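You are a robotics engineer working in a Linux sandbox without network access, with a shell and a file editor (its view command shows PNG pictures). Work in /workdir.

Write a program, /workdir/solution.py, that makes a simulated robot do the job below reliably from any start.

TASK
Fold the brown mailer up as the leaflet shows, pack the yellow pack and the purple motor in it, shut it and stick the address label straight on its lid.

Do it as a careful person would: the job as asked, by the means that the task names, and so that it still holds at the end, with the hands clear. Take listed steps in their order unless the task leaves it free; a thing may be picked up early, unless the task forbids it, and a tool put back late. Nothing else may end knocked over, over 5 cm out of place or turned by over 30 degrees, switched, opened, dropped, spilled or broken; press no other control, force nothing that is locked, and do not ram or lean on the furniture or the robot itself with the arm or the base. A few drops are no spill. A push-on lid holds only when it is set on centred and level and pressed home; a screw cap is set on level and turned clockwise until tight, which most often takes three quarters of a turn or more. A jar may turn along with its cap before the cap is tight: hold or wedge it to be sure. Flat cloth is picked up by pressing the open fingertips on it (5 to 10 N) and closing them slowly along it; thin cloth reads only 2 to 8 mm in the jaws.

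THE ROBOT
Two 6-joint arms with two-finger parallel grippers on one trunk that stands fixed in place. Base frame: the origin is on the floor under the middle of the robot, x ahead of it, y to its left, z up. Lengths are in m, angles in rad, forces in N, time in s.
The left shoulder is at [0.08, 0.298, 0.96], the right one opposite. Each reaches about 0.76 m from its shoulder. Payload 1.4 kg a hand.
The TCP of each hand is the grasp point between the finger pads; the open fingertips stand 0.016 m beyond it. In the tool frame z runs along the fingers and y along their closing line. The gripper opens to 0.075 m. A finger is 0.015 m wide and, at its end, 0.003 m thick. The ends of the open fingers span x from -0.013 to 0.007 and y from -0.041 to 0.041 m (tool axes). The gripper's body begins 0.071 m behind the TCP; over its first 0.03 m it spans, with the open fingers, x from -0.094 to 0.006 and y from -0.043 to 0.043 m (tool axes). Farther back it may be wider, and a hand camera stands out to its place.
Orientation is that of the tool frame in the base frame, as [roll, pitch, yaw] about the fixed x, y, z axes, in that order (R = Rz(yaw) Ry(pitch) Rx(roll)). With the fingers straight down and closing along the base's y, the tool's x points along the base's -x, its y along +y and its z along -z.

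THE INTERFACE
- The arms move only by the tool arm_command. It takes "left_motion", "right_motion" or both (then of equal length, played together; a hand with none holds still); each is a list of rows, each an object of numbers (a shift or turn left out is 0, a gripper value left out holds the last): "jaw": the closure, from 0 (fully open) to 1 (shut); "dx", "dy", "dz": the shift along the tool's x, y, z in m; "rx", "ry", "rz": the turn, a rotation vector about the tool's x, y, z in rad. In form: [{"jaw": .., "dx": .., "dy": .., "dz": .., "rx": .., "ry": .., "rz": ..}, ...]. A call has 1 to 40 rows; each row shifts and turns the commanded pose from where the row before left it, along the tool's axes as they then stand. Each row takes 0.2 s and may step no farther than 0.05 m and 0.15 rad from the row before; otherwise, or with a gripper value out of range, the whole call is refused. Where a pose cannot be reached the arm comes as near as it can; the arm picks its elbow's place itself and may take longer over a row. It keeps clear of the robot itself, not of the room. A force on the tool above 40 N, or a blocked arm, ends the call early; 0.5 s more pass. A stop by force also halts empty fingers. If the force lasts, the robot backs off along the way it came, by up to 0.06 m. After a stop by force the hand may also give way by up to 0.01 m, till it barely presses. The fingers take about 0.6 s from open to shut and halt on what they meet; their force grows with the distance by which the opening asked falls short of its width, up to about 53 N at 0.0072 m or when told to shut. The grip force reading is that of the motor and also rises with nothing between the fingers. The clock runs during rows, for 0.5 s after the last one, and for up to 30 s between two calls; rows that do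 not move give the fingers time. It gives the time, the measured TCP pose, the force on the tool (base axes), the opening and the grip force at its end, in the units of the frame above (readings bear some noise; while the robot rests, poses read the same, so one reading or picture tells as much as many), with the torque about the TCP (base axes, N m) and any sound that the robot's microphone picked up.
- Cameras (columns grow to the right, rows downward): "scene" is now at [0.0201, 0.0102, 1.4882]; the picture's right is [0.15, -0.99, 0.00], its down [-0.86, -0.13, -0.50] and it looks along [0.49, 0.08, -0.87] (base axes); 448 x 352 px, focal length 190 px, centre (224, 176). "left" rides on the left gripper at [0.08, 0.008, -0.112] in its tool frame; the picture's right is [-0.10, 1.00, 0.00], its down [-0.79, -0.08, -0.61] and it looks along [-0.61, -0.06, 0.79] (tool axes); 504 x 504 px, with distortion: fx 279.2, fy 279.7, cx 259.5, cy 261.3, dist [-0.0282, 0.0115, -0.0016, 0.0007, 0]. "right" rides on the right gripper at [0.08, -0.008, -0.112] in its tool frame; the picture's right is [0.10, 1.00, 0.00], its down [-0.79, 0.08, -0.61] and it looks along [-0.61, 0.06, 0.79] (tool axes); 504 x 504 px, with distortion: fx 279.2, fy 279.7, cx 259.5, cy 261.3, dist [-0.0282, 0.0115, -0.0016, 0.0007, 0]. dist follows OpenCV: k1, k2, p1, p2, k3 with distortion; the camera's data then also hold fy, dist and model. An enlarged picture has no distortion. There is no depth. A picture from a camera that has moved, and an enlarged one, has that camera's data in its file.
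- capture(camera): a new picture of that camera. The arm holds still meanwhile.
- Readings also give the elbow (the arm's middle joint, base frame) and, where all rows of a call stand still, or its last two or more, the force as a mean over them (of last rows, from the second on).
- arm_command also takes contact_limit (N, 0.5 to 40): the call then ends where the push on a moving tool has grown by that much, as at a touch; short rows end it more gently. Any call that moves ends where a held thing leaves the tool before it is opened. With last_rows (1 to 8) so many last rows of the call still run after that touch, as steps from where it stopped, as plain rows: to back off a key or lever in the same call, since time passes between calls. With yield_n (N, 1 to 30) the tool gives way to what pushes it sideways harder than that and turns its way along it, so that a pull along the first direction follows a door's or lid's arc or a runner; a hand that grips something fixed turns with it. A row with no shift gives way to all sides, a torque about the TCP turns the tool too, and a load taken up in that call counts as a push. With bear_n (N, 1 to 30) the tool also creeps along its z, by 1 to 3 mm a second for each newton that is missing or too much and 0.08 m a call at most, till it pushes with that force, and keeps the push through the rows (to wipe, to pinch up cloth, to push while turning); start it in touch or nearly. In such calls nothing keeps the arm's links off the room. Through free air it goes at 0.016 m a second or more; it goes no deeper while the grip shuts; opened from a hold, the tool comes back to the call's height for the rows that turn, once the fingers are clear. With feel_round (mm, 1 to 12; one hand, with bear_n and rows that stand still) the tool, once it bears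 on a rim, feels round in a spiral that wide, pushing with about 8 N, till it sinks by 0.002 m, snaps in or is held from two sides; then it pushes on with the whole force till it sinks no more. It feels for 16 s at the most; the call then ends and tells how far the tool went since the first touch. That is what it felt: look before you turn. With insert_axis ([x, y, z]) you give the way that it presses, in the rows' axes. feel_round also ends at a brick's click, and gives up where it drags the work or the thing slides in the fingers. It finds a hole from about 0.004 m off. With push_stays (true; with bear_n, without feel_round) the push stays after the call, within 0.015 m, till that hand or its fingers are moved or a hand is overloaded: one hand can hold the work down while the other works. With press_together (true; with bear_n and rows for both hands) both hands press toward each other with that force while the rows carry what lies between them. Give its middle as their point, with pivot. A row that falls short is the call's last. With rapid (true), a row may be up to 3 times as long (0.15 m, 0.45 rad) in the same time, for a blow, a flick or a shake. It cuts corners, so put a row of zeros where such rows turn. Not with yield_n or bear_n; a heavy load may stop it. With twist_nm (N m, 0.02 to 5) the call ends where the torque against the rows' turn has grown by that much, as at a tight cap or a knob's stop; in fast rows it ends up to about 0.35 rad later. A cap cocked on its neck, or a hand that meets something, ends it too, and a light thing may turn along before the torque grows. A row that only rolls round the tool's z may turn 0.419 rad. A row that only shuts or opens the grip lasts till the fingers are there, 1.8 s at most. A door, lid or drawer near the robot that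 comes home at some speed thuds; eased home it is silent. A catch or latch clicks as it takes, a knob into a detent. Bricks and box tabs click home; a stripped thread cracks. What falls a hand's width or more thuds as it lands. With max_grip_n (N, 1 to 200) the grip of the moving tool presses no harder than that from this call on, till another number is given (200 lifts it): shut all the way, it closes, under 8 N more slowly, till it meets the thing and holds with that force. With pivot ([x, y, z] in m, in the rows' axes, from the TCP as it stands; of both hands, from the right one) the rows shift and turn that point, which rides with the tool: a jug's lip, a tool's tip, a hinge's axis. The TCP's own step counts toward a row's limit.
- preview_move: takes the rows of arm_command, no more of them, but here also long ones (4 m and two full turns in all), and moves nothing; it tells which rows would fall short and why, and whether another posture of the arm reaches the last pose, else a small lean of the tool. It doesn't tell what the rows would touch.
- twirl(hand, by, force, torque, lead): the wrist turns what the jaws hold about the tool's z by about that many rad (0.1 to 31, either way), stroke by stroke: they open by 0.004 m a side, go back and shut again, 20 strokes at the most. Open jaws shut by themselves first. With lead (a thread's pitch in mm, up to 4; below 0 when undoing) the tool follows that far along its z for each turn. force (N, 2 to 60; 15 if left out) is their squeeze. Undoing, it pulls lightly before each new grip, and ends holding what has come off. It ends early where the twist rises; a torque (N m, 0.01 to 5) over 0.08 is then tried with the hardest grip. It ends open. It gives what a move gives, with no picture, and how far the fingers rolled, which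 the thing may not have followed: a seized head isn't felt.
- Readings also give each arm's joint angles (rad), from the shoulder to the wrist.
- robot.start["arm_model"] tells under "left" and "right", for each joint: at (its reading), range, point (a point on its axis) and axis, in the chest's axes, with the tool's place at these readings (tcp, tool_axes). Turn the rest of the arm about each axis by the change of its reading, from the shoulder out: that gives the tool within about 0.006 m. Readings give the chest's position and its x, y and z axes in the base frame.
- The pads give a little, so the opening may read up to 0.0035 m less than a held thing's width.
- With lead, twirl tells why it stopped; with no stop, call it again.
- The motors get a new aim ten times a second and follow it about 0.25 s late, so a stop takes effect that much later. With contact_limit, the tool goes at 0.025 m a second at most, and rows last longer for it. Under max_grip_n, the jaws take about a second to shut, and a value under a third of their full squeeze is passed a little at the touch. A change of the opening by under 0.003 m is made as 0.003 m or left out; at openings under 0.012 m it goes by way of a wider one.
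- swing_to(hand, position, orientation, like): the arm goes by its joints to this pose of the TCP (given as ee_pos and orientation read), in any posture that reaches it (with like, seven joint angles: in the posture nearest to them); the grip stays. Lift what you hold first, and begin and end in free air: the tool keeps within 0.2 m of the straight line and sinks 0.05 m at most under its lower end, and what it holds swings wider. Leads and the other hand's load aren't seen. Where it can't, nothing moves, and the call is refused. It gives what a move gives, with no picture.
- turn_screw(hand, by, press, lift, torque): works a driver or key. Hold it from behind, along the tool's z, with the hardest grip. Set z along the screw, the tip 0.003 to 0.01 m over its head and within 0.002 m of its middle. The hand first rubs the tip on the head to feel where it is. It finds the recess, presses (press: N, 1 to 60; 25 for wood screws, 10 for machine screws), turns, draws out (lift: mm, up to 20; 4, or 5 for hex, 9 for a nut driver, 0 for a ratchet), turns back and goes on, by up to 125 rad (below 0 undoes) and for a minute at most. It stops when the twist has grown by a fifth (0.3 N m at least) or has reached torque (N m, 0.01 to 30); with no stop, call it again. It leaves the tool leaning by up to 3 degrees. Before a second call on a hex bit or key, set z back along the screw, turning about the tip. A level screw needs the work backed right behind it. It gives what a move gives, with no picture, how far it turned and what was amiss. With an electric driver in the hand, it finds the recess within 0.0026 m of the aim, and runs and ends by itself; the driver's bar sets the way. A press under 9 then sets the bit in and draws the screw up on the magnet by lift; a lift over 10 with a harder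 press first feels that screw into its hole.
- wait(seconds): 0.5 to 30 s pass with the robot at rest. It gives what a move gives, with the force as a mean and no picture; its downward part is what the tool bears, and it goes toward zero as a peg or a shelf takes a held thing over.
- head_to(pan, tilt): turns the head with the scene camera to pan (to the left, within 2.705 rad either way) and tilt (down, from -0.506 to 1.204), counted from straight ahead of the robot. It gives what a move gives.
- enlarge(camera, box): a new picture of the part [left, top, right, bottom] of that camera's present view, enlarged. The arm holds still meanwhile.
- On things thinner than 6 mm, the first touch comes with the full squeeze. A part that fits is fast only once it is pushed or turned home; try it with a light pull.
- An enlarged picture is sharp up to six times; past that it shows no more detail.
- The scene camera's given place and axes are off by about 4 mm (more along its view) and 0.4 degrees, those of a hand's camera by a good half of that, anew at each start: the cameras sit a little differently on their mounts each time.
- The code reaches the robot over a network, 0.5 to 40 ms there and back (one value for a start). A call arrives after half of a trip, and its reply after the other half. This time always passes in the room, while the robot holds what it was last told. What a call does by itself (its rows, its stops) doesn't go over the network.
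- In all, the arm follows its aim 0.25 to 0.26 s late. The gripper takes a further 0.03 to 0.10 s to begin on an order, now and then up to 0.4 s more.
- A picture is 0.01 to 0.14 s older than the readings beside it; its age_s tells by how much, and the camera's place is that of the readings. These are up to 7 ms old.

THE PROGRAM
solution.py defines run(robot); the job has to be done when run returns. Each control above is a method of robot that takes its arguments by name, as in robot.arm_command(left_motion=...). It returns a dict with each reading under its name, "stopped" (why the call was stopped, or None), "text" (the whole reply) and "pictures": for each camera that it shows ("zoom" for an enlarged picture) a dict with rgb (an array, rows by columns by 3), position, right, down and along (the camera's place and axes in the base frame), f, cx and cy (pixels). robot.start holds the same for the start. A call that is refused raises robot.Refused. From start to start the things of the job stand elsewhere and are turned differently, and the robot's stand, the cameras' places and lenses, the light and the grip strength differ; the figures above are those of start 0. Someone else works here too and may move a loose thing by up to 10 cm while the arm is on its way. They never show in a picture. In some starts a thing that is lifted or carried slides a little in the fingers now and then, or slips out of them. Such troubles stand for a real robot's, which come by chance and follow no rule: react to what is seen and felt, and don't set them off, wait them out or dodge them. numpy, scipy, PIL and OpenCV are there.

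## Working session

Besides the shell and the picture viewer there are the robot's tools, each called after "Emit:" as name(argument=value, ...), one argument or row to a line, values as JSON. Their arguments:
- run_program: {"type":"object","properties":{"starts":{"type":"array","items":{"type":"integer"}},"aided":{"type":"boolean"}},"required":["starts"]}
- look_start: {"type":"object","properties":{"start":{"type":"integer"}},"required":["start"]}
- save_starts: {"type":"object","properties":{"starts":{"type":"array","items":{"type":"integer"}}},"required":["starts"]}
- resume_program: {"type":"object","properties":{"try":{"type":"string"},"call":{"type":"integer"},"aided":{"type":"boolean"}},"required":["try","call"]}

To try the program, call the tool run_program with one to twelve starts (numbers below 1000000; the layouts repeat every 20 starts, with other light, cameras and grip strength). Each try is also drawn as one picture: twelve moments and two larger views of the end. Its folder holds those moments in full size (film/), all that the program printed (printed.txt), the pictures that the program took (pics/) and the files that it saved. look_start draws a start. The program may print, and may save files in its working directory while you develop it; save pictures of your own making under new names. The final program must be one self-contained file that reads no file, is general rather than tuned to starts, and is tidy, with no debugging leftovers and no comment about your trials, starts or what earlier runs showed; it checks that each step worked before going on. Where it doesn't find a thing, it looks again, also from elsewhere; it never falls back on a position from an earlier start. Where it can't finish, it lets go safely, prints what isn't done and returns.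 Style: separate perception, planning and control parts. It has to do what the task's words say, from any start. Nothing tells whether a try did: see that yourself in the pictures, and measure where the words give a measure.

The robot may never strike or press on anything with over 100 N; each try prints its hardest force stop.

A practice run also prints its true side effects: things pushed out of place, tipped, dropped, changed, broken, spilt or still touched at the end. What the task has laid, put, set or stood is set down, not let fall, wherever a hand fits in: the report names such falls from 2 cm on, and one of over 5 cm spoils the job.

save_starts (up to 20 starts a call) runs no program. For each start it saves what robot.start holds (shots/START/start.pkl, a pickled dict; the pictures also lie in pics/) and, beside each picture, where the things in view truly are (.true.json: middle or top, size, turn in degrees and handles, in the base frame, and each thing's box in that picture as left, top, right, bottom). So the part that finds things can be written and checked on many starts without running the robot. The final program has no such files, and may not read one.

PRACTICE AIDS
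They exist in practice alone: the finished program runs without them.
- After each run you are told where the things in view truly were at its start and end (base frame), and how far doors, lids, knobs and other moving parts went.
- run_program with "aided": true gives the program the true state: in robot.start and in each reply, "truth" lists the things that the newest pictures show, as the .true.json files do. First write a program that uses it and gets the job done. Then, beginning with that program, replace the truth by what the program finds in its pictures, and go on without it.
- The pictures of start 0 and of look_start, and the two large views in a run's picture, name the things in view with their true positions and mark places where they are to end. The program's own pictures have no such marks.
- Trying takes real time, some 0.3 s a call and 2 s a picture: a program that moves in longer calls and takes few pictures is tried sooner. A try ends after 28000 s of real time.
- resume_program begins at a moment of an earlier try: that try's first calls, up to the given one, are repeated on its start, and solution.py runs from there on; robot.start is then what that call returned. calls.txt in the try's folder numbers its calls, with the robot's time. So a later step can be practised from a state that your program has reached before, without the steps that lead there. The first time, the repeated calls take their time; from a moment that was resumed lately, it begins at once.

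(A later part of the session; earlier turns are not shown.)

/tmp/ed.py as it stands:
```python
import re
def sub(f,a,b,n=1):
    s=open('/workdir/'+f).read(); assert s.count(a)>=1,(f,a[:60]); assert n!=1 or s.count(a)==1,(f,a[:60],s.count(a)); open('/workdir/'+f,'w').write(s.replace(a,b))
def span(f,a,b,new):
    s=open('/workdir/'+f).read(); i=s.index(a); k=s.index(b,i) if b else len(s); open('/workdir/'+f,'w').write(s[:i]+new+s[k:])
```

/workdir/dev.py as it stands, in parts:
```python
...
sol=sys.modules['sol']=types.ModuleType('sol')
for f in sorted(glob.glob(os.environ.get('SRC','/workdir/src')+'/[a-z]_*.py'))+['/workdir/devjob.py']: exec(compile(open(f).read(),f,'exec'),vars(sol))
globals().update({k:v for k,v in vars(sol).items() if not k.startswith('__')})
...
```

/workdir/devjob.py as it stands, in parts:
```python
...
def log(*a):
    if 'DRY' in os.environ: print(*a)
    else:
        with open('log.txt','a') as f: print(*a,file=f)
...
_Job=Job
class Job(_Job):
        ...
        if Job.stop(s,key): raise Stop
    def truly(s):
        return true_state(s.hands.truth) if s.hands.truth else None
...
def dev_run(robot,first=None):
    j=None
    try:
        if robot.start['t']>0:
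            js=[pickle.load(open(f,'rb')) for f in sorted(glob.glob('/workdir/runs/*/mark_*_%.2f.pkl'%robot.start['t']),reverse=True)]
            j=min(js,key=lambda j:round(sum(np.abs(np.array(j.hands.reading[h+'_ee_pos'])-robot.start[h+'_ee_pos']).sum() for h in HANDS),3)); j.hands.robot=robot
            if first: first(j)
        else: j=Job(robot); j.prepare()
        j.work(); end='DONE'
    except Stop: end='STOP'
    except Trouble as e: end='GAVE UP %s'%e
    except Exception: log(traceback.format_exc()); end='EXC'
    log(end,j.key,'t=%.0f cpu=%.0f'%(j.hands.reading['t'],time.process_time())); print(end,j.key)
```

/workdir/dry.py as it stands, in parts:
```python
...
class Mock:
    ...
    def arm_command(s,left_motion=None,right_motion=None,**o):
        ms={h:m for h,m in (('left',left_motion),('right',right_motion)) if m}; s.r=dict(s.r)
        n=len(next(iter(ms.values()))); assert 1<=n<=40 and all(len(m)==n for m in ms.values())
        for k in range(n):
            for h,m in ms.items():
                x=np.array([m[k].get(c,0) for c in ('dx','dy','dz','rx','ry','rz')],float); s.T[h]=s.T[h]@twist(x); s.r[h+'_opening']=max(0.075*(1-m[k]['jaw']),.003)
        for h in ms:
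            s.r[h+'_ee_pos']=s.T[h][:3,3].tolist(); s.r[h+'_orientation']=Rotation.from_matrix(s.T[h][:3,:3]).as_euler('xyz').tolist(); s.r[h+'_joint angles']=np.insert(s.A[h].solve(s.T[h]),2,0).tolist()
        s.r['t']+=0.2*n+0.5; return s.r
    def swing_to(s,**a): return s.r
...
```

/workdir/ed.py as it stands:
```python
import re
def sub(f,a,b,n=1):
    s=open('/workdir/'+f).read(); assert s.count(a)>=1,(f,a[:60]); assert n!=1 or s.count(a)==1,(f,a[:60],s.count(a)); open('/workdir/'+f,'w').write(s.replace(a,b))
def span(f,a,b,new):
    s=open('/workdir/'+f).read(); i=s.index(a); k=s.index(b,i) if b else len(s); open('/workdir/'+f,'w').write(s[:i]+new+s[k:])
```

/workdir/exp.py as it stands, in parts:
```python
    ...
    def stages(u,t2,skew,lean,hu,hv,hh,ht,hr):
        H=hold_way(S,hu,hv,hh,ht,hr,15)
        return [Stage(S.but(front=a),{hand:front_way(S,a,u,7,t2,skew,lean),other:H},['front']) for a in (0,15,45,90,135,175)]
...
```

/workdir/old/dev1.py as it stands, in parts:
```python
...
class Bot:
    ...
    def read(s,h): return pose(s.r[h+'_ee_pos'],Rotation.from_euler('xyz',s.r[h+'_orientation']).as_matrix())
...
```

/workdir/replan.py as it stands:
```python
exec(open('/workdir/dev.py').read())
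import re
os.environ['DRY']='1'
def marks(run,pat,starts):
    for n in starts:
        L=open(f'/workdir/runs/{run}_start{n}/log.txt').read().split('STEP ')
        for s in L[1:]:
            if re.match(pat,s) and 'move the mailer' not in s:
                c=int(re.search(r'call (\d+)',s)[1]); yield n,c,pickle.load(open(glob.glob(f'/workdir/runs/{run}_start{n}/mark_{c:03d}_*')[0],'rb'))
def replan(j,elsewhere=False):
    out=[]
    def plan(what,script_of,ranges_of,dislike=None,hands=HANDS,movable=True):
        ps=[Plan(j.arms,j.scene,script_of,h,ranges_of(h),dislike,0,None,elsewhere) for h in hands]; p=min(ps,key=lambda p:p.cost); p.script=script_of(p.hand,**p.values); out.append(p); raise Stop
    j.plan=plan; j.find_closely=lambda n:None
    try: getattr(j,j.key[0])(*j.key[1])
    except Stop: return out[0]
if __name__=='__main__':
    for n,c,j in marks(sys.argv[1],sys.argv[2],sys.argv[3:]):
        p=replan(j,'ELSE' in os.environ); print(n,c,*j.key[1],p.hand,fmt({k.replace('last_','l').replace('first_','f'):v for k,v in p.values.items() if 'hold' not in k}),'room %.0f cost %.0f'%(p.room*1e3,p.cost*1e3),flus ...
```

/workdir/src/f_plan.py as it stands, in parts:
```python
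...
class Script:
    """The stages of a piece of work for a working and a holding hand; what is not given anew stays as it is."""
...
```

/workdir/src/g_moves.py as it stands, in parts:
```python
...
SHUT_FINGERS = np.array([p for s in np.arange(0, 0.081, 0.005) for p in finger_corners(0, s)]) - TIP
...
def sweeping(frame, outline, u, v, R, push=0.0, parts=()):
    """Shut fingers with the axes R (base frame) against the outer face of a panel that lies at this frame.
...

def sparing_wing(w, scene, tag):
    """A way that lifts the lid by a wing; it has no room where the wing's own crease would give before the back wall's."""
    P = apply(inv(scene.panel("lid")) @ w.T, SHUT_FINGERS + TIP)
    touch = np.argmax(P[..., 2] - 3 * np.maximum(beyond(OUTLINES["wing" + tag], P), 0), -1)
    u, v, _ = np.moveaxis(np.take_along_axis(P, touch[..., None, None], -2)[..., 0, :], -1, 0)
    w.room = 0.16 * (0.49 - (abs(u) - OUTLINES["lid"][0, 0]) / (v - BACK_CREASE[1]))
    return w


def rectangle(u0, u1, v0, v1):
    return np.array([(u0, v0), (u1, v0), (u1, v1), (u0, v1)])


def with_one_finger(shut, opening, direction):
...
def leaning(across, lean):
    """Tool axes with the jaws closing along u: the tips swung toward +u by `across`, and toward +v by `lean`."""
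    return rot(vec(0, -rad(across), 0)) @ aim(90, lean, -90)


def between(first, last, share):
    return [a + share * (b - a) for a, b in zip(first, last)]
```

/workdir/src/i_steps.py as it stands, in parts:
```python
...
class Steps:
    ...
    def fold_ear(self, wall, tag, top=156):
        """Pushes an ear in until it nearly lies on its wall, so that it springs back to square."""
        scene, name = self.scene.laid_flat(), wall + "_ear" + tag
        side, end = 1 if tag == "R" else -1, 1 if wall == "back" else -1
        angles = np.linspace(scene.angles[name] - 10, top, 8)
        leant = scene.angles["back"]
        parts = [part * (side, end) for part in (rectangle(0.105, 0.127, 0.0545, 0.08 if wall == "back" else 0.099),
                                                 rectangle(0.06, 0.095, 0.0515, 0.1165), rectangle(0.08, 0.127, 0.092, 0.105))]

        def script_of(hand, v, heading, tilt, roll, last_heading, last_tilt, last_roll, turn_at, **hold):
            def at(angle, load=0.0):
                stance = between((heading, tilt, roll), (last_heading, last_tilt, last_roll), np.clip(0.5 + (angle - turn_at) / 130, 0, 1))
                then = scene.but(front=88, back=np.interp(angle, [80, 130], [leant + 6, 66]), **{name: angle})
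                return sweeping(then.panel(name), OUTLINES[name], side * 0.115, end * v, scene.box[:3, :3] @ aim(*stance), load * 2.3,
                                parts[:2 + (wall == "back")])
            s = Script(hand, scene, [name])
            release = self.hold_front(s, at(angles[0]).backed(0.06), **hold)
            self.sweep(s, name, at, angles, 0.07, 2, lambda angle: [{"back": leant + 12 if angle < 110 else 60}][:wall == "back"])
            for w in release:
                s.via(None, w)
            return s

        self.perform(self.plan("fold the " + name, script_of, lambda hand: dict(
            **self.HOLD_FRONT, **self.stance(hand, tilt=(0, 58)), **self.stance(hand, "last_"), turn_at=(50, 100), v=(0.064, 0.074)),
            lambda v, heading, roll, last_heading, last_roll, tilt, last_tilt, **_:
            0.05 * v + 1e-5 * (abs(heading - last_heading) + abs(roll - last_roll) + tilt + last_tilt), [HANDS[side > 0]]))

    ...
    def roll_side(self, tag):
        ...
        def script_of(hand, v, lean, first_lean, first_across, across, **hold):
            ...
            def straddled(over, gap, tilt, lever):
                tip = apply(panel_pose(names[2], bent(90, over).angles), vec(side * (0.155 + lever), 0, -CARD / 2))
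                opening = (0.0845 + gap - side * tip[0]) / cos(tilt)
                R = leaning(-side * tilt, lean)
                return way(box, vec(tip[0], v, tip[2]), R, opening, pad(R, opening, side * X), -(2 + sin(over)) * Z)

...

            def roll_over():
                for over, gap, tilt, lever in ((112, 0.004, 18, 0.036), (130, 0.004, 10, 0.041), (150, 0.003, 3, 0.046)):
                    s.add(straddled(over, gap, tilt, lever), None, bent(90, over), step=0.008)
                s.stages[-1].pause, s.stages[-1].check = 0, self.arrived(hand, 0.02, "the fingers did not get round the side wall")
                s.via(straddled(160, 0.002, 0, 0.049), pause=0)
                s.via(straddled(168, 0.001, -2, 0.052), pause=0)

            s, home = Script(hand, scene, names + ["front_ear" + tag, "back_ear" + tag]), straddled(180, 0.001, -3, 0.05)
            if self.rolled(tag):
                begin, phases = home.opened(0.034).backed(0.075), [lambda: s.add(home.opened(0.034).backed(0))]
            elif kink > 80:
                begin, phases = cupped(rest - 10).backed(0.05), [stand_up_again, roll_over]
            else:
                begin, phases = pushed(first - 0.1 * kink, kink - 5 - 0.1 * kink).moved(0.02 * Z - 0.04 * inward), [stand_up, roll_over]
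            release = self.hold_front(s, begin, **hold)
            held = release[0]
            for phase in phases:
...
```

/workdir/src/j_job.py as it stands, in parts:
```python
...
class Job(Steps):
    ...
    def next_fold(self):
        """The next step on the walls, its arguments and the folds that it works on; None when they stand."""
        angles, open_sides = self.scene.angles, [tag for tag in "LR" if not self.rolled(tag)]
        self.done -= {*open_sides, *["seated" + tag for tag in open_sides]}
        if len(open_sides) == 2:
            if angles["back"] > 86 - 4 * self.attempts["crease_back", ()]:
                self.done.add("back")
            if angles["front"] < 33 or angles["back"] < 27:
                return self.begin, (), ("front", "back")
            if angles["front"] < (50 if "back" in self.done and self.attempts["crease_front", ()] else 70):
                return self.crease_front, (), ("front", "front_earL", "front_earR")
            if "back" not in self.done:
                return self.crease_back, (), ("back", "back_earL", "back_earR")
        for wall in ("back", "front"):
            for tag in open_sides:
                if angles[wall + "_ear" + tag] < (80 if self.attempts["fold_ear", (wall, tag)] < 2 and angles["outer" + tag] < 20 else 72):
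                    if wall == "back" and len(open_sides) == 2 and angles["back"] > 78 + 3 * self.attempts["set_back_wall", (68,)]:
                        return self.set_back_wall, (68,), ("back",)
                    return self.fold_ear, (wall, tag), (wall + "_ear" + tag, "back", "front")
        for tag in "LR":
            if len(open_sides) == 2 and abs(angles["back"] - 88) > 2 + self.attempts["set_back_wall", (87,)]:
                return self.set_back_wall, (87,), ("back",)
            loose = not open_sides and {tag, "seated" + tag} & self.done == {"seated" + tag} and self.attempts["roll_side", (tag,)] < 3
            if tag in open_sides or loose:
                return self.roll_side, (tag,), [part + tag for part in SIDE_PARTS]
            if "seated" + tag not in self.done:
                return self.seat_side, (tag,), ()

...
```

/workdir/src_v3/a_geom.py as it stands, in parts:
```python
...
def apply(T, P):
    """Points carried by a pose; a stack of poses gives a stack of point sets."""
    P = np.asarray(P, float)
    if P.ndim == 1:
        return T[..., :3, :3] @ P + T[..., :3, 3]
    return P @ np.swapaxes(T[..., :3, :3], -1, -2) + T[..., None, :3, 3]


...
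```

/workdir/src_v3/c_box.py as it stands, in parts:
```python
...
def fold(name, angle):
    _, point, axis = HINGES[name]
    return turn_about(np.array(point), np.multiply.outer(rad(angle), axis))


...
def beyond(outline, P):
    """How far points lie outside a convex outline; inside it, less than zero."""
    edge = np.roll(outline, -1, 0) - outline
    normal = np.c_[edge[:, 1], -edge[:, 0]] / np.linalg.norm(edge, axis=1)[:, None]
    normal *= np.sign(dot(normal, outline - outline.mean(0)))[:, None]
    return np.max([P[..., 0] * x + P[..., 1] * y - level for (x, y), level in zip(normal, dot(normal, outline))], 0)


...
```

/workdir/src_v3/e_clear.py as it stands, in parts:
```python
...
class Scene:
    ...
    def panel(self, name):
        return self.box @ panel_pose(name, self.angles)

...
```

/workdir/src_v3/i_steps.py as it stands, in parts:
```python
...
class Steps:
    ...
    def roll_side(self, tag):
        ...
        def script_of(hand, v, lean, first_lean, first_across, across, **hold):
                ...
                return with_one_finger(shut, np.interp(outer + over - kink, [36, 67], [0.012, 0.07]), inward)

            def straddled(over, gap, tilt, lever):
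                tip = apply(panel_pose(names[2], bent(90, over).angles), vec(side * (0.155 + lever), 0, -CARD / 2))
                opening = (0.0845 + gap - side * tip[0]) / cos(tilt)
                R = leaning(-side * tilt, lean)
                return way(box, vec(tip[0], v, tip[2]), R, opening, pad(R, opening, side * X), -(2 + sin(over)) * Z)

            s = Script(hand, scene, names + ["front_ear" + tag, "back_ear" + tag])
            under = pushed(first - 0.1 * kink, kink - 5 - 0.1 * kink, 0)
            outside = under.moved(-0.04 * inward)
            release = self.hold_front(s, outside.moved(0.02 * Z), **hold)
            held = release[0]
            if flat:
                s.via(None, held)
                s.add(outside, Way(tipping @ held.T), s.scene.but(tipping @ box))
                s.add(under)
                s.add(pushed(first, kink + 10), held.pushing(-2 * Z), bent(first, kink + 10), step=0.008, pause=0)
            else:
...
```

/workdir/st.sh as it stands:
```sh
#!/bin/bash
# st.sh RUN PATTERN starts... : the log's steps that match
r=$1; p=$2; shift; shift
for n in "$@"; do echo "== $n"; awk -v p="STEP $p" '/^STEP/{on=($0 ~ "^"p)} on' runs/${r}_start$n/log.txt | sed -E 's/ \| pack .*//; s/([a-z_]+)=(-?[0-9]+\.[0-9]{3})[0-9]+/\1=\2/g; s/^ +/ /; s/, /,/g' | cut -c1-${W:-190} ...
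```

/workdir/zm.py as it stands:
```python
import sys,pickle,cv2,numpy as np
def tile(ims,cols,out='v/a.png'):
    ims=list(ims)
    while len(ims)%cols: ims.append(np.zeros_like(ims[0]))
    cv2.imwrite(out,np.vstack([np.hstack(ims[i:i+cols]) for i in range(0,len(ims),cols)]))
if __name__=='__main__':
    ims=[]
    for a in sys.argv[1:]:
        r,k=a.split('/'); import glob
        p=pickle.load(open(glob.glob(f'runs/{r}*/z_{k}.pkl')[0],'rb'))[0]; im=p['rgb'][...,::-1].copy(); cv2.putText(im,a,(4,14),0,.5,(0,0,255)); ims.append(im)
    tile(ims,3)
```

```bash
cd /workdir && cat > e1.py <<'E'
from ed import *
S='src/i_steps.py'; J='src/j_job.py'; C='src/h_ctrl.py'; P='src/f_plan.py'; G='src/g_moves.py'
span(G,'def sparing_wing','def rectangle','''def sparing_wing(w, scene, tag):
    """A way that lifts the lid by a wing. It has no room where the wing's crease would give before the back wall's,
    unless the fingers lie so flat under the wing that it cannot slip off them."""
    T = inv(scene.panel("lid")) @ w.T
    P = apply(T, SHUT_FINGERS + TIP)
    first = np.argmax(P[..., 2] - 3 * np.maximum(beyond(OUTLINES["wing" + tag], P), 0), -1)
    touch = np.take_along_axis(P, first[..., None, None], -2)[..., 0, :]
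    levers, flank = (abs(touch[..., 0]) - OUTLINES["lid"][0, 0]) / (touch[..., 1] - BACK_CREASE[1]), np.abs(touch - apply(T, TIP))
    w.room = np.maximum(0.16 * (0.42 - levers), 0.06 * (1 - np.arctan2(flank[..., 2], flank[..., 0])))
    return w


''')
sub(S,'''            s, home = Script(hand, scene, names + ["front_ear" + tag, "back_ear" + tag]), straddled(180, 0.001, -3, 0.05)
''','''            s = Script(hand, scene, names + ["front_ear" + tag, "back_ear" + tag])
            home = straddled(180, 0.001, -3, 0.05)
''')
E
python e1.py; (python replan.py 076 'crease_back try 0' 4 14 16 18 19 > /tmp/a.txt &  python replan.py 076 'roll_side R try 3' 19 > /tmp/b.txt; ELSE=1 python replan.py 076 'crease_back try 0' 14 16 18 >> /tmp/b.txt; wait); cat /tmp/a.txt /tmp/b.txt
cp -r src /tmp/srcb; sed -i 's/leant + 12 if angle < 110 else 60}\]\[:wall == "back"\]/lean} for lean in ((80, 91) if angle < 110 else (60,))] * (wall == "back")/' /tmp/srcb/i_steps.py; grep -n "80, 91" /tmp/srcb/i_steps.py
(SRC=/tmp/srcb python replan.py 076 'fold_ear back L try 0' 0 4 12 14 16 18 19 > /tmp/a.txt &  SRC=/tmp/srcb python replan.py 076 'fold_ear back R try 0' 0 4 12 14 16 18 19 > /tmp/b.txt; wait); cat /tmp/a.txt /tmp/b.txt
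```

```text
4 110 right fu=0.0831 lu=0.0468 fv=0.187 lv=0.198 follow=0.0754 heading=139 tilt=69.2 roll=-117 lheading=123 ltilt=32.8 lroll=-67.4 room 10 cost 52
14 92 right fu=0.0886 lu=0.0398 fv=0.19 lv=0.185 follow=0.174 heading=133 tilt=70 roll=-120 lheading=140 ltilt=8.87 lroll=-45.8 room 9 cost 58
16 92 right fu=0.0929 lu=0.049 fv=0.19 lv=0.188 follow=0.0269 heading=128 tilt=63.9 roll=-129 lheading=152 ltilt=46.9 lroll=-93.9 room 8 cost 74
18 92 right fu=0.0872 lu=0.0457 fv=0.175 lv=0.181 follow=0 heading=149 tilt=59.3 roll=-113 lheading=173 ltilt=15.5 lroll=-71.4 room 12 cost 54
19 92 right fu=0.0942 lu=0.0572 fv=0.173 lv=0.183 follow=0.0132 heading=142 tilt=63.6 roll=-126 lheading=171 ltilt=32.5 lroll=-83.6 room 11 cost 59
14 92 right fu=0.0547 lu=0.0535 fv=0.165 lv=0.2 follow=0.14 heading=162 tilt=47.1 roll=-114 lheading=175 ltilt=6.71 lroll=-21.1 room 14 cost 43
16 92 right fu=0.0555 lu=0.062 fv=0.182 lv=0.2 follow=0.0655 heading=160 tilt=50.1 roll=-76.6 lheading=146 ltilt=16.7 lroll=-74.7 room 14 cost 48
18 92 right fu=0.05 lu=0.0541 fv=0.18 lv=0.199 follow=0.193 heading=157 tilt=51.2 roll=-119 lheading=149 ltilt=22.7 lroll=-44.4 room 14 cost 42
277:            self.sweep(s, name, at, angles, 0.07, 2, lambda angle: [{"back": lean} for lean in ((80, 91) if angle < 110 else (60,))] * (wall == "back"))
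0 119 back L left heading=-27.5 tilt=58 roll=-130 lheading=30.7 ltilt=47.2 lroll=-35.5 turn_at=54.4 v=0.0642 room 11 cost 16
4 136 back L left heading=-0.144 tilt=51.3 roll=-72.1 lheading=40 ltilt=41.7 lroll=1.42 turn_at=85.2 v=0.0721 room 9 cost 16
12 118 back L left heading=1.58 tilt=40.5 roll=-71.5 lheading=36.3 ltilt=47.7 lroll=-15 turn_at=52.8 v=0.0729 room 9 cost 28
14 135 back L left heading=6.95 tilt=52.1 roll=-72.1 lheading=79.6 ltilt=48 lroll=-87.2 turn_at=57.6 v=0.067 room 9 cost 17
16 146 back L left heading=4.29 tilt=49.9 roll=-66.3 lheading=40.1 ltilt=43.7 lroll=4.78 turn_at=83.3 v=0.0716 room 9 cost 17
18 132 back L left heading=15.8 tilt=41.9 roll=-45.6 lheading=30 ltilt=48 lroll=-34.4 turn_at=59.5 v=0.0671 room 9 cost 16
19 118 back L left heading=28.5 tilt=58 roll=-58.5 lheading=33.3 ltilt=48 lroll=-200 turn_at=69.3 v=0.073 room 3 cost 59
0 155 back R right heading=135 tilt=56.5 roll=-140 lheading=139 ltilt=35.2 lroll=-175 turn_at=51.7 v=0.0732 room 3 cost 30
4 162 back R right heading=157 tilt=56.7 roll=-119 lheading=120 ltilt=48 lroll=-94.2 turn_at=55 v=0.07 room 4 cost 48
12 154 back R right heading=195 tilt=44.7 roll=-96.8 lheading=89.8 ltilt=47.1 lroll=-111 turn_at=65.7 v=0.0719 room 6 cost 30
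14 161 back R right heading=172 tilt=51.7 roll=-115 lheading=121 ltilt=38.1 lroll=-171 turn_at=50 v=0.074 room 9 cost 28
16 172 back R right heading=144 tilt=58 roll=-134 lheading=112 ltilt=48 lroll=-77.6 turn_at=80 v=0.0731 room 6 cost 39
18 182 back R right heading=196 tilt=43.8 roll=-110 lheading=133 ltilt=48 lroll=-140 turn_at=50.1 v=0.0724 room 5 cost 33
19 130 back R right heading=164 tilt=47.1 roll=-116 lheading=75.1 ltilt=43.5 lroll=-104 turn_at=98.7 v=0.0715 room 1 cost 50Traceback (most recent call last):
  File "/workdir/replan.py", line 19, in <module>
    p=replan(j,'ELSE' in os.environ); print(n,c,*j.key[1],p.hand,fmt({k.replace('last_','l').replace('first_','f'):v for k,v in p.values.items() if 'hold' not in k}),'room %.0f cost %.0f'%(p.room*1e3,p.cost*1e3),flush=True)
  File "/workdir/replan.py", line 15, in replan
    try: getattr(j,j.key[0])(*j.key[1])
         ~~~~~~~~~~~~~~~~~~~^^^^^^^^^^^
  File "/workdir/src/i_steps.py", line 394, in roll_side
    self.perform(self.plan("roll the side wall", script_of, lambda hand: dict(
                 ~~~~~~~~~^^^^^^^^^^^^^^^^^^^^^^^^^^^^^^^^^^^^^^^^^^^^^^^^^^^^
        v=(-0.025, 0.005), lean=(0, 45), first_lean=(0, 35), first_across=(45, 58), across=(25, 40), **self.HOLD_FRONT),
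        ^^^^^^^^^^^^^^^^^^^^^^^^^^^^^^^^^^^^^^^^^^^^^^^^^^^^^^^^^^^^^^^^^^^^^^^^^^^^^^^^^^^^^^^^^^^^^^^^^^^^^^^^^^^^^^^^
        lambda v, lean, **_: 0.1 * abs(v) + 1e-4 * lean, [HANDS[side > 0]]))
        ^^^^^^^^^^^^^^^^^^^^^^^^^^^^^^^^^^^^^^^^^^^^^^^^^^^^^^^^^^^^^^^^^^^
  File "/workdir/replan.py", line 13, in plan
    ps=[Plan(j.arms,j.scene,script_of,h,ranges_of(h),dislike,0,None,elsewhere) for h in hands]; p=min(ps,key=lambda p:p.cost); p.script=script_of(p.hand,**p.values); out.append(p); raise Stop
        ~~~~^^^^^^^^^^^^^^^^^^^^^^^^^^^^^^^^^^^^^^^^^^^^^^^^^^^^^^^^^^^^^^^^^^
  File "/workdir/src/f_plan.py", line 160, in __init__
    values, self.room, self.cost = breed(judge, {**ranges, **RELOCATIONS} if elsewhere else ranges, seed, hint, 26 if elsewhere else 16)
                                   ~~~~~^^^^^^^^^^^^^^^^^^^^^^^^^^^^^^^^^^^^^^^^^^^^^^^^^^^^^^^^^^^^^^^^^^^^^^^^^^^^^^^^^^^^^^^^^^^^^^^^
  File "/workdir/src/f_plan.py", line 119, in breed
    least, cost = judge(dict(zip(ranges, values.T)), best[-1, -1] if turn else np.inf)
                  ~~~~~^^^^^^^^^^^^^^^^^^^^^^^^^^^^^^^^^^^^^^^^^^^^^^^^^^^^^^^^^^^^^^^
  File "/workdir/src/f_plan.py", line 158, in judge
    return leeway(arms, script_of(hand, **own).stages, cost + awkwardness(moves[-1] @ scene.box), limit, elsewhere and moves)
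                        ~~~~~~~~~^^^^^^^^^^^^^
  File "/workdir/src/i_steps.py", line 378, in script_of
    begin, phases = cupped(rest - 10).backed(0.05), [stand_up_again, roll_over]
                    ~~~~~~^^^^^^^^^^^
  File "/workdir/src/i_steps.py", line 341, in cupped
    R = leaning(-side * np.interp(outer, [50, 90], [first_across + 4, across]), lean)
                        ~~~~~~~~~^^^^^^^^^^^^^^^^^^^^^^^^^^^^^^^^^^^^^^^^^^^^^
    return interp_func(x, xp, fp, left, right)
ValueError: object too deep for desired array
```

```bash
cd /workdir && cat > e1.py <<'E'
from ed import *
S='src/i_steps.py'
sub(S,'''                R = leaning(-side * np.interp(outer, [50, 90], [first_across + 4, across]), lean)
                wall = fold(names[0], outer)
''','''                tilt, leant = between((first_across + 4, first_lean), (across, lean), np.interp(outer, [50, 90], [0, 1]))
                R, wall = leaning(-side * tilt, leant), fold(names[0], outer)
''')
sub('devjob.py','''    def truly(s):''','''    trace=()
    def perform(s,script):
        if s.key[0] in Job.trace:
            for st in script.stages[1:]:
                if st.step and st.pause is None and st.weighed and not st.free: st.pause=0
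        _Job.perform(s,script)
    def truly(s):''')
E
python e1.py; python replan.py 076 'roll_side R try 3' 19; cat > solution.py <<'E'
exec(open('/workdir/dev.py').read())
n=[0]
def stop(j,key): n[0]+=1; return n[0]>1
Job.stop=staticmethod(stop); Job.trace=Job.film=('fold_ear',)
def run(robot): dev_run(robot)
E
```

```text
19 356 R right v=-0.0145 lean=36.2 flean=35 facross=56.1 across=37.8 room -5 cost 80
```

Emit:
resume_program(
  try="076_start12",
  call=118,
  aided=true,
)

```text
start 12: the program crashed; ended at 269 s after 0 calls; force stops 0; side effects: none; picture: runs/077_start12/film.png
truly, at the start (base frame, m): brown mailer middle [0.357, 0.029, 0.75], turned -91.0 degrees; yellow pack middle [0.504, 0.251, 0.762], turned -137.0 degrees; brown mailer inside top [0.361, 0.029, 0.752], turned -91.0 degrees; purple motor middle [0.288, 0.35, 0.767], turned 112.0 degrees; address label middle [0.355, -0.286, 0.824], turned -91.0 degrees; brown mailer right front ear middle [0.273, -0.072, 0.75], turned to -0.0 degrees (shut 90.0, open 0.0); brown mailer left inner wall middle [0.36, 0.216, 0.75], turned to -0.0 degrees (shut 90.0, open 0.0); brown mailer left wall top middle [0.359, 0.181, 0.75], turned to -0.0 degrees (shut 90.0, open 0.0); brown mailer front wall middle [0.273, 0.031, 0.75], turned to 0.0 degrees (shut 90.0, open 0.0); brown mailer right outer wall middle [0.355, -0.087, 0.75], turned to 0.0 degrees (shut 90.0, open 0.0); brown mailer left outer wall middle [0.359, 0.145, 0.75], turned to -0.0 degrees (shut 90.0, open 0.0); brown mailer left front ear middle [0.276, 0.133, 0.75], turned to -0.0 degrees (shut 90.0, open 0.0); brown mailer right wall top middle [0.355, -0.122, 0.75], turned to -0.0 degrees (shut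 90.0, open 0.0); brown mailer right inner wall middle [0.354, -0.157, 0.75], turned to -0.0 degrees (shut 90.0, open 0.0); brown mailer left back ear middle [0.441, 0.131, 0.75], turned to 0.0 degrees (shut 90.0, open 0.0); brown mailer right back ear middle [0.438, -0.074, 0.75], turned to 0.0 degrees (shut 90.0, open 0.0)
truly, at the end (base frame, m): brown mailer middle [0.362, 0.032, 0.75], turned -92.0 degrees; yellow pack middle [0.504, 0.251, 0.762], turned -137.0 degrees; brown mailer inside top [0.366, 0.032, 0.752], turned -92.0 degrees; purple motor middle [0.289, 0.35, 0.767], turned 112.0 degrees; address label middle [0.355, -0.286, 0.824], turned -91.0 degrees; label feeder middle [0.398, -0.286, 0.786], turned -91.0 degrees; model lighthouse middle [0.54, -0.71, 0.866], turned -90.0 degrees; teal platter middle [0.54, -0.71, 0.814], turned -90.0 degrees; brown mailer right inner wall middle [0.356, -0.154, 0.75], turned to -0.0 degrees (shut 90.0, open 0.0); brown mailer left inner wall middle [0.369, 0.219, 0.751], turned to 0.2 degrees (shut 90.0, open 0.0); brown mailer right wall top middle [0.357, -0.119, 0.75], turned to -0.0 degrees (shut 90.0, open 0.0); brown mailer left wall top middle [0.368, 0.184, 0.751], turned to -0.2 degrees (shut 90.0, open 0.0); brown mailer right front ear middle [0.299, -0.068, 0.78], turned to -6.0 degrees (shut 90.0, open 0.0)
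truly, parts that move: brown mailer right front ear turns from 90 (shut) to 0 (open) degrees: -0 at the start, -17.3 to -0 on the way, -6 at the end; brown mailer left inner wall turns from 90 (shut) to 0 (open) degrees: -0 at the start, -0 to 0.2 on the way, 0.2 at the end; brown mailer left wall top turns from 90 (shut) to 0 (open) degrees: -0 at the start, -0.2 to -0 on the way, -0.2 at the end; brown mailer front wall turns from 90 (shut) to 0 (open) degrees: 0 at the start, -0.7 to 142.7 on the way, 78.6 at the end; brown mailer right outer wall turns from 90 (shut) to 0 (open) degrees: 0 at the start, 0 to 0.4 on the way, 0 at the end; brown mailer left outer wall turns from 90 (shut) to 0 (open) degrees: -0 at the start, -0 to 0.8 on the way, 0.3 at the end; brown mailer left front ear turns from 90 (shut) to 0 (open) degrees: -0 at the start, -17.3 to -0 on the way, -6 at the end; brown mailer right wall top turns from 90 (shut) to 0 (open) degrees: -0 at the start, -0 to -0 on the way, -0 at the end
Traceback (most recent call last):
  File "solution.py", line 5, in run
    def run(robot): dev_run(robot)
                    ~~~~~~~^^^^^^^
  File "/workdir/devjob.py", line 145, in dev_run
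    log(end,j.key,'t=%.0f cpu=%.0f'%(j.hands.reading['t'],time.process_time())); print(end,j.key)
            ^^^^^
AttributeError: 'NoneType' object has no attribute 'key'
```

```bash
cd /workdir && tail -5 runs/077_start12/log.txt; ls runs/076_start12/mark_1[01]*; sed -n 114,122p runs/076_start12/calls.txt | cut -c1-100
```

```text
Traceback (most recent call last):
  File "/workdir/devjob.py", line 138, in dev_run
    j=min(js,key=lambda j:round(sum(np.abs(np.array(j.hands.reading[h+'_ee_pos'])-robot.start[h+'_ee_pos']).sum() for h in HANDS),3)); j.hands.robot=robot
ValueError: min() iterable argument is empty

runs/076_start12/mark_106_238.40.pkl
runs/076_start12/mark_118_266.60.pkl
114 258.5 s wait
115 263.2 s arm_command
116 266.6 s arm_command
117 266.6 s enlarge
118 269.2 s enlarge
119 277.1 s arm_command
120 277.1 s enlarge
121 278.3 s arm_command
122 279.6 s arm_command
```

```bash
cd /workdir && cat > e1.py <<'E'
from ed import *
sub('devjob.py','''sorted(glob.glob('/workdir/runs/*/mark_*_%.2f.pkl'%robot.start['t']),reverse=True)]''','''sorted(glob.glob('/workdir/runs/0[7-9][0-9]_*/mark_*.pkl')+glob.glob('/workdir/runs/1*/mark_*.pkl'),reverse=True) if -0.01<robot.start['t']-float(f.split('_')[-1][:-4])<12 and f>'/workdir/runs/076']''')
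E
python e1.py
```

```text
(no output)
```

Emit:
resume_program(
  try="076_start12",
  call=118,
  aided=true,
)

```text
start 12: the program ran to its end; ended at 308 s after 33 calls; force stops 0; side effects: none; picture: runs/078_start12/film.png
truly, at the start (base frame, m): brown mailer middle [0.357, 0.029, 0.75], turned -91.0 degrees; yellow pack middle [0.504, 0.251, 0.762], turned -137.0 degrees; brown mailer inside top [0.361, 0.029, 0.752], turned -91.0 degrees; purple motor middle [0.288, 0.35, 0.767], turned 112.0 degrees; address label middle [0.355, -0.286, 0.824], turned -91.0 degrees; brown mailer right front ear middle [0.273, -0.072, 0.75], turned to -0.0 degrees (shut 90.0, open 0.0); brown mailer left inner wall middle [0.36, 0.216, 0.75], turned to -0.0 degrees (shut 90.0, open 0.0); brown mailer left wall top middle [0.359, 0.181, 0.75], turned to -0.0 degrees (shut 90.0, open 0.0); brown mailer front wall middle [0.273, 0.031, 0.75], turned to 0.0 degrees (shut 90.0, open 0.0); brown mailer right outer wall middle [0.355, -0.087, 0.75], turned to 0.0 degrees (shut 90.0, open 0.0); brown mailer left outer wall middle [0.359, 0.145, 0.75], turned to -0.0 degrees (shut 90.0, open 0.0); brown mailer left front ear middle [0.276, 0.133, 0.75], turned to -0.0 degrees (shut 90.0, open 0.0); brown mailer right wall top middle [0.355, -0.122, 0.75], turned to -0.0 degrees (shut 90.0, open 0.0); brown mailer right inner wall middle [0.354, -0.157, 0.75], turned to -0.0 degrees (shut 90.0, open 0.0); brown mailer left back ear middle [0.441, 0.131, 0.75], turned to 0.0 degrees (shut 90.0, open 0.0); brown mailer right back ear middle [0.438, -0.074, 0.75], turned to 0.0 degrees (shut 90.0, open 0.0)
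truly, at the end (base frame, m): brown mailer middle [0.362, 0.03, 0.75], turned -92.0 degrees; yellow pack middle [0.504, 0.251, 0.762], turned -137.0 degrees; brown mailer inside top [0.366, 0.029, 0.752], turned -92.0 degrees; purple motor middle [0.289, 0.35, 0.767], turned 112.0 degrees; address label middle [0.355, -0.286, 0.824], turned -91.0 degrees; label feeder middle [0.398, -0.286, 0.786], turned -91.0 degrees; model lighthouse middle [0.54, -0.71, 0.866], turned -90.0 degrees; teal platter middle [0.54, -0.71, 0.814], turned -90.0 degrees; brown mailer right inner wall middle [0.355, -0.157, 0.752], turned to -0.0 degrees (shut 90.0, open 0.0); brown mailer left inner wall middle [0.369, 0.216, 0.751], turned to 0.3 degrees (shut 90.0, open 0.0); brown mailer right wall top middle [0.356, -0.122, 0.751], turned to -0.0 degrees (shut 90.0, open 0.0); brown mailer left wall top middle [0.367, 0.181, 0.751], turned to 0.1 degrees (shut 90.0, open 0.0); brown mailer right front ear middle [0.297, -0.07, 0.78], turned to -6.0 degrees (shut 90.0, open 0.0); brown mailer right lid wing middle [0.411, -0.068, 0.865], turned to -1.4 degrees (shut 90.0, open 0.0)
truly, parts that move: brown mailer right front ear turns from 90 (shut) to 0 (open) degrees: -0 at the start, -6 to -0 on the way, -6 at the end; brown mailer left inner wall turns from 90 (shut) to 0 (open) degrees: -0 at the start, -0 to 0.3 on the way, 0.3 at the end; brown mailer left wall top turns from 90 (shut) to 0 (open) degrees: -0 at the start, -0.2 to 0.1 on the way, 0.1 at the end; brown mailer front wall turns from 90 (shut) to 0 (open) degrees: 0 at the start, 0 to 93.6 on the way, 75.9 at the end; brown mailer right outer wall turns from 90 (shut) to 0 (open) degrees: 0 at the start, 0 to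 1.6 on the way, 0.7 at the end; brown mailer left outer wall turns from 90 (shut) to 0 (open) degrees: -0 at the start, -0 to 1.2 on the way, -0 at the end; brown mailer left front ear turns from 90 (shut) to 0 (open) degrees: -0 at the start, -6 to -0 on the way, -6 at the end; brown mailer right wall top turns from 90 (shut) to 0 (open) degrees: -0 at the start, -0 to -0 on the way, -0 at the end
STOP ('set_back_wall', (68,))
```

```bash
cd /workdir && W=200 ./st.sh 078 'fold' 12; ls runs/078_start12/p_*
```

```text
== 12
STEP fold_ear back L try 0 call 118 t=267
 plan fold the back_earL left hold_u=0.054 hold_skew=16.2 hold_flip=-0.763 heading=9.22 tilt=42.1 roll=-68.2 last_heading=29.1 last_tilt=43.4 last_roll=-10.6 turn_at=50 v=0.074 room 9 cost 21 8s 
 1 c122 l o0 e[2,1,1] F[0,0,0] r o36 e[-3,0,1] F[0,0,0] | 413 30 -92.0 front=79 back=73 beL=-20 feR=-6 beR=-21
 2 c125 l o0 e[2,1,1] F[0,0,0] r o3 e[-1,1,2] F[0,0,0] | 412 30 -92.0 front=73 back=73 beL=-20 feR=-6 beR=-21
 3 c127 l o0 e[2,1,1] F[0,0,0] r o3 e[-1,2,2] F[-2,-1,12] | 412 30 -92.0 front=87 back=73 beL=-20 feR=-6 beR=-21
 4 c129 l o0 e[1,1,2] F[0,1,2] r o3 e[-1,2,2] F[-1,0,13] | 412 30 -92.0 front=87 back=73 beL=-20 feR=-6
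 5 c131 l o0 e[-10,-2,-3] F[2,0,0] r o3 e[-1,2,2] F[0,-1,13] | 412 30 -92.0 front=87 back=86 feL=-6 feR=-6
 7 c133 l o0 e[-6,-4,-1] F[3,0,-2] r o3 e[-1,2,2] F[0,-2,12] | 412 30 -92.0 front=90 back=88 lid=5 feL=-6 beL=24 feR=-6
 9 c135 l o0 e[-1,-1,0] F[3,1,-1] r o3 e[-1,2,2] F[-1,-1,14] | 411 30 -92.0 tip=6 front=94 back=90 lid=12 feL=-6 beL=39 feR=-6 beR=-21
 11 c137 l o0 e[7,1,2] F[2,3,0] r o3 e[-1,2,2] F[-1,-1,14] | 412 30 -92.0 front=89 back=93 feL=-6 beL=56 feR=-6
 13 c139 l o0 e[17,10,0] F[2,5,2] r o3 e[0,2,2] F[-1,0,14] | 412 30 -92.0 front=89 back=93 feL=-6 beL=59 feR=-6
 15 c141 l o0 e[22,19,-1] F[2,7,0] r o3 e[0,1,2] F[0,0,11] | 415 25 -94.0 front=87 back=93 feL=-6 beL=49 feR=-6
 17 c144 l o0 e[28,21,5] F[0,7,0] r o3 e[0,0,3] F[-1,-2,11] | 418 19 -97.0 front=88 back=90 feL=-6 beL=45 feR=-6
 23 c146 l o0 e[1,0,-1] F[0,0,0] r o3 e[-2,-1,2] F[-1,-1,14] | 412 26 -93.0 front=88 back=90 feL=-6 beL=28 feR=-6
 27 c148 l o0 e[1,0,-1] F[0,0,0] r o36 e[0,0,-2] F[1,2,0] | 413 28 -92.0 front=76 back=89 feL=-6 beL=28 feR=-6
 look p150 410 27 -92.1 front=75 back=89 beL=28 topL=-5 feR=-4 beR=-20 
runs/078_start12/p_120.pkl
runs/078_start12/p_122.pkl
runs/078_start12/p_125.pkl
runs/078_start12/p_127.pkl
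runs/078_start12/p_129.pkl
runs/078_start12/p_131.pkl
runs/078_start12/p_133.pkl
runs/078_start12/p_135.pkl
runs/078_start12/p_137.pkl
runs/078_start12/p_139.pkl
runs/078_start12/p_141.pkl
runs/078_start12/p_144.pkl
runs/078_start12/p_146.pkl
runs/078_start12/p_148.pkl
runs/078_start12/p_150.pkl
runs/078_start12/p_151.pkl
```

```bash
cd /workdir && cat > pv.py <<'E'
"""pv.py RUN_start n1 n2 ... : montage of saved pictures"""
import sys,pickle,cv2,numpy as np
from zm import tile
ims=[]
for n in sys.argv[2:]:
    p=pickle.load(open(f'runs/{sys.argv[1]}/p_{int(n):03d}.pkl','rb'))[0]; im=cv2.imdecode(p['rgb'],1)[...,::-1].copy(); im=cv2.resize(im,(448,352)); cv2.putText(im,n,(4,14),0,.5,(0,0,255)); ims.append(im)
tile(ims,min(3,len(ims)))
E
python pv.py 078_start12 129 131 133 135 137 141
```

```text
(no output)
```

View /workdir/v/a.png

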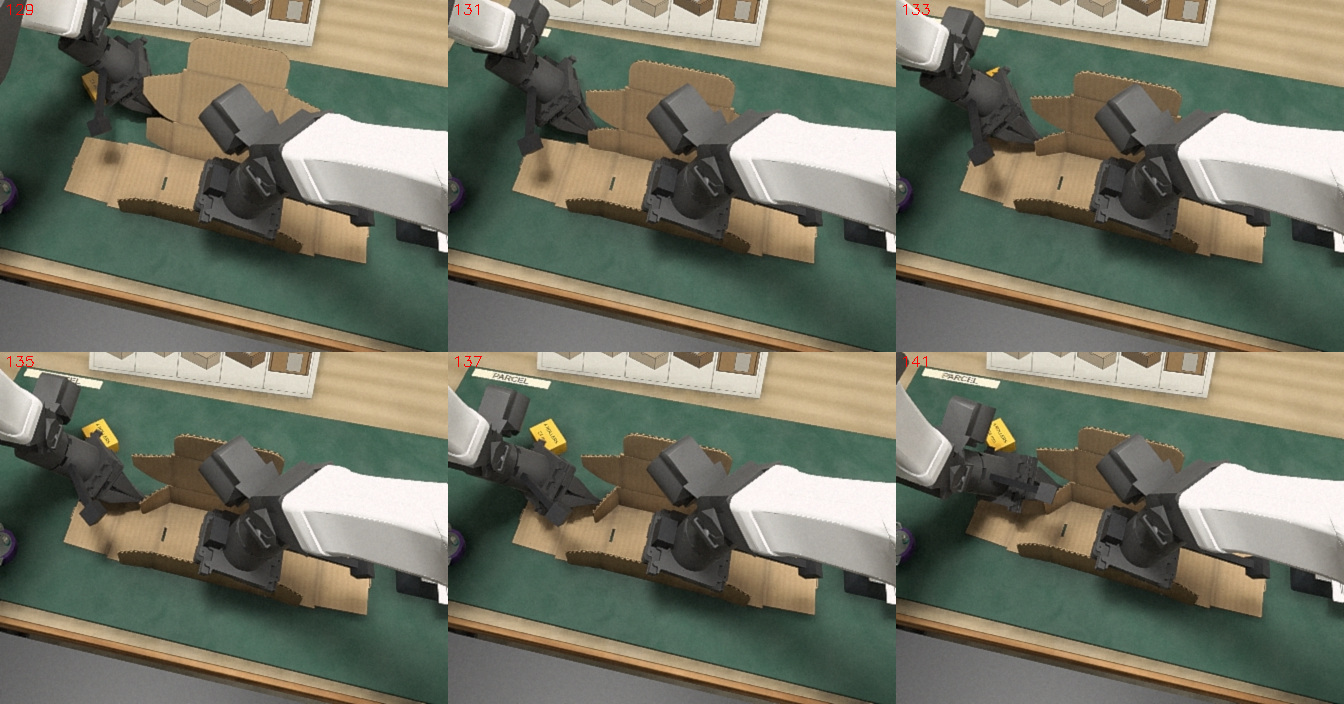

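```bash
cd /workdir && cat > e1.py <<'E'
from ed import *
S='src/i_steps.py'
sub(S,'{"back": leant + 12 if angle < 110 else 60}','{"back": 91 if angle < 110 else 60}')
sub(S,'''side * 0.115, end * v, scene.box''','''side * 0.115, end * (v + risen), scene.box''')
sub(S,'''                return sweeping(then.panel(name), OUTLINES[name], side * 0.115''','''                risen = np.interp(angle, [0, 80], [-0.003, 0.005]) * (wall == "back")
                return sweeping(then.panel(name), OUTLINES[name], side * 0.115''')
sub(S,'0.0545, 0.08 if wall == "back" else 0.099)','0.0545, 0.082 if wall == "back" else 0.099)')
sub(S,'turn_at=(50, 100), v=(0.064, 0.074))','turn_at=(50, 100), v=(0.067, 0.074))')
E
python e1.py; cat > solution.py <<'E'
exec(open('/workdir/dev.py').read())
Job.stop=staticmethod(lambda j,key: j.attempt>=3 or j.hands.reading['t']>1700)
def run(robot):
    if int(robot.start['left_ee_pos'][0]*1e4)%2:
        sh=Job.stroke_home
        def stroke_home(s,hand,tag,home,inward):
            if tag=='R' and not s.attempt: log('  SKIPPED STROKE'); s.done-={'seatedL','seatedR'}
            else: sh(s,hand,tag,home,inward)
        Job.stroke_home=stroke_home
    dev_run(robot)
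E
(timeout 550 python dry.py 3 > /tmp/a.txt 2>&1 & timeout 550 python dry.py 16 > /tmp/b.txt 2>&1; wait); for f in a b; do grep -E "^STEP|DONE|STOP|Error|TROUBLE [NT]" /tmp/$f.txt | awk '{printf "%s %s %s; ",$2,$3,$4}' | sed 's/ try [0-9]*//g'; tail -1 /tmp/$f.txt; done
```

```text
begin; crease_front; crease_back; set_back_wall 68 try; fold_ear back L; fold_ear back L; fold_ear back R; fold_ear front L; fold_ear front R; set_back_wall 87 try; roll_side L try; seat_side L try; roll_side R try; roll_side R try; seat_side L try; roll_side L try; seat_side L try; roll_side L try; seat_side L try; seat_side R try; roll_side R try; seat_side L try; seat_side R try; roll_side R try; roll_side R try; seat_side L try; seat_side R try; pack pack try; pack motor try; fold_wing L try; fold_wing R try; fold_tuck; shut_lid; stick_label; smooth_label; 785.4000000000003 227.410909363 ; DONE 785.4000000000003 227.410909363
begin; crease_front; crease_back; crease_back; set_back_wall 68 try; fold_ear back L; fold_ear back R; fold_ear back R; fold_ear front L; fold_ear front R; set_back_wall 87 try; roll_side L try; seat_side L try; roll_side R try; roll_side R try; seat_side L try; roll_side L try; seat_side L try; roll_side L try; seat_side L try; seat_side R try; roll_side R try; roll_side R try; seat_side L try; seat_side R try; roll_side R try; seat_side L try; seat_side R try; pack pack try; pack pack try; pack motor try; fold_wing L try; fold_wing R try; fold_tuck; shut_lid; stick_label; smooth_label; 825.8000000000002 247.555156141 ; DONE 825.8000000000002 247.555156141
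```

```bash
cd /workdir && cat > e1.py <<'E'
from ed import *
J='src/j_job.py'
sub(J,'''            loose = not open_sides and {tag, "seated" + tag} & self.done == {"seated" + tag} and self.attempts["roll_side", (tag,)] < 3
''','''            loose = tag not in self.done and self.done >= {"seatedL", "seatedR"} and self.attempts["roll_side", (tag,)] < 3
''')
sub('dry.py',"s.r['t']+=0.2*n+0.5; return s.r","s.r['t']+=0.2*n+0.5; s.r['text']='t: click'; return s.r")
E
python e1.py
```

```text
(no output)
```

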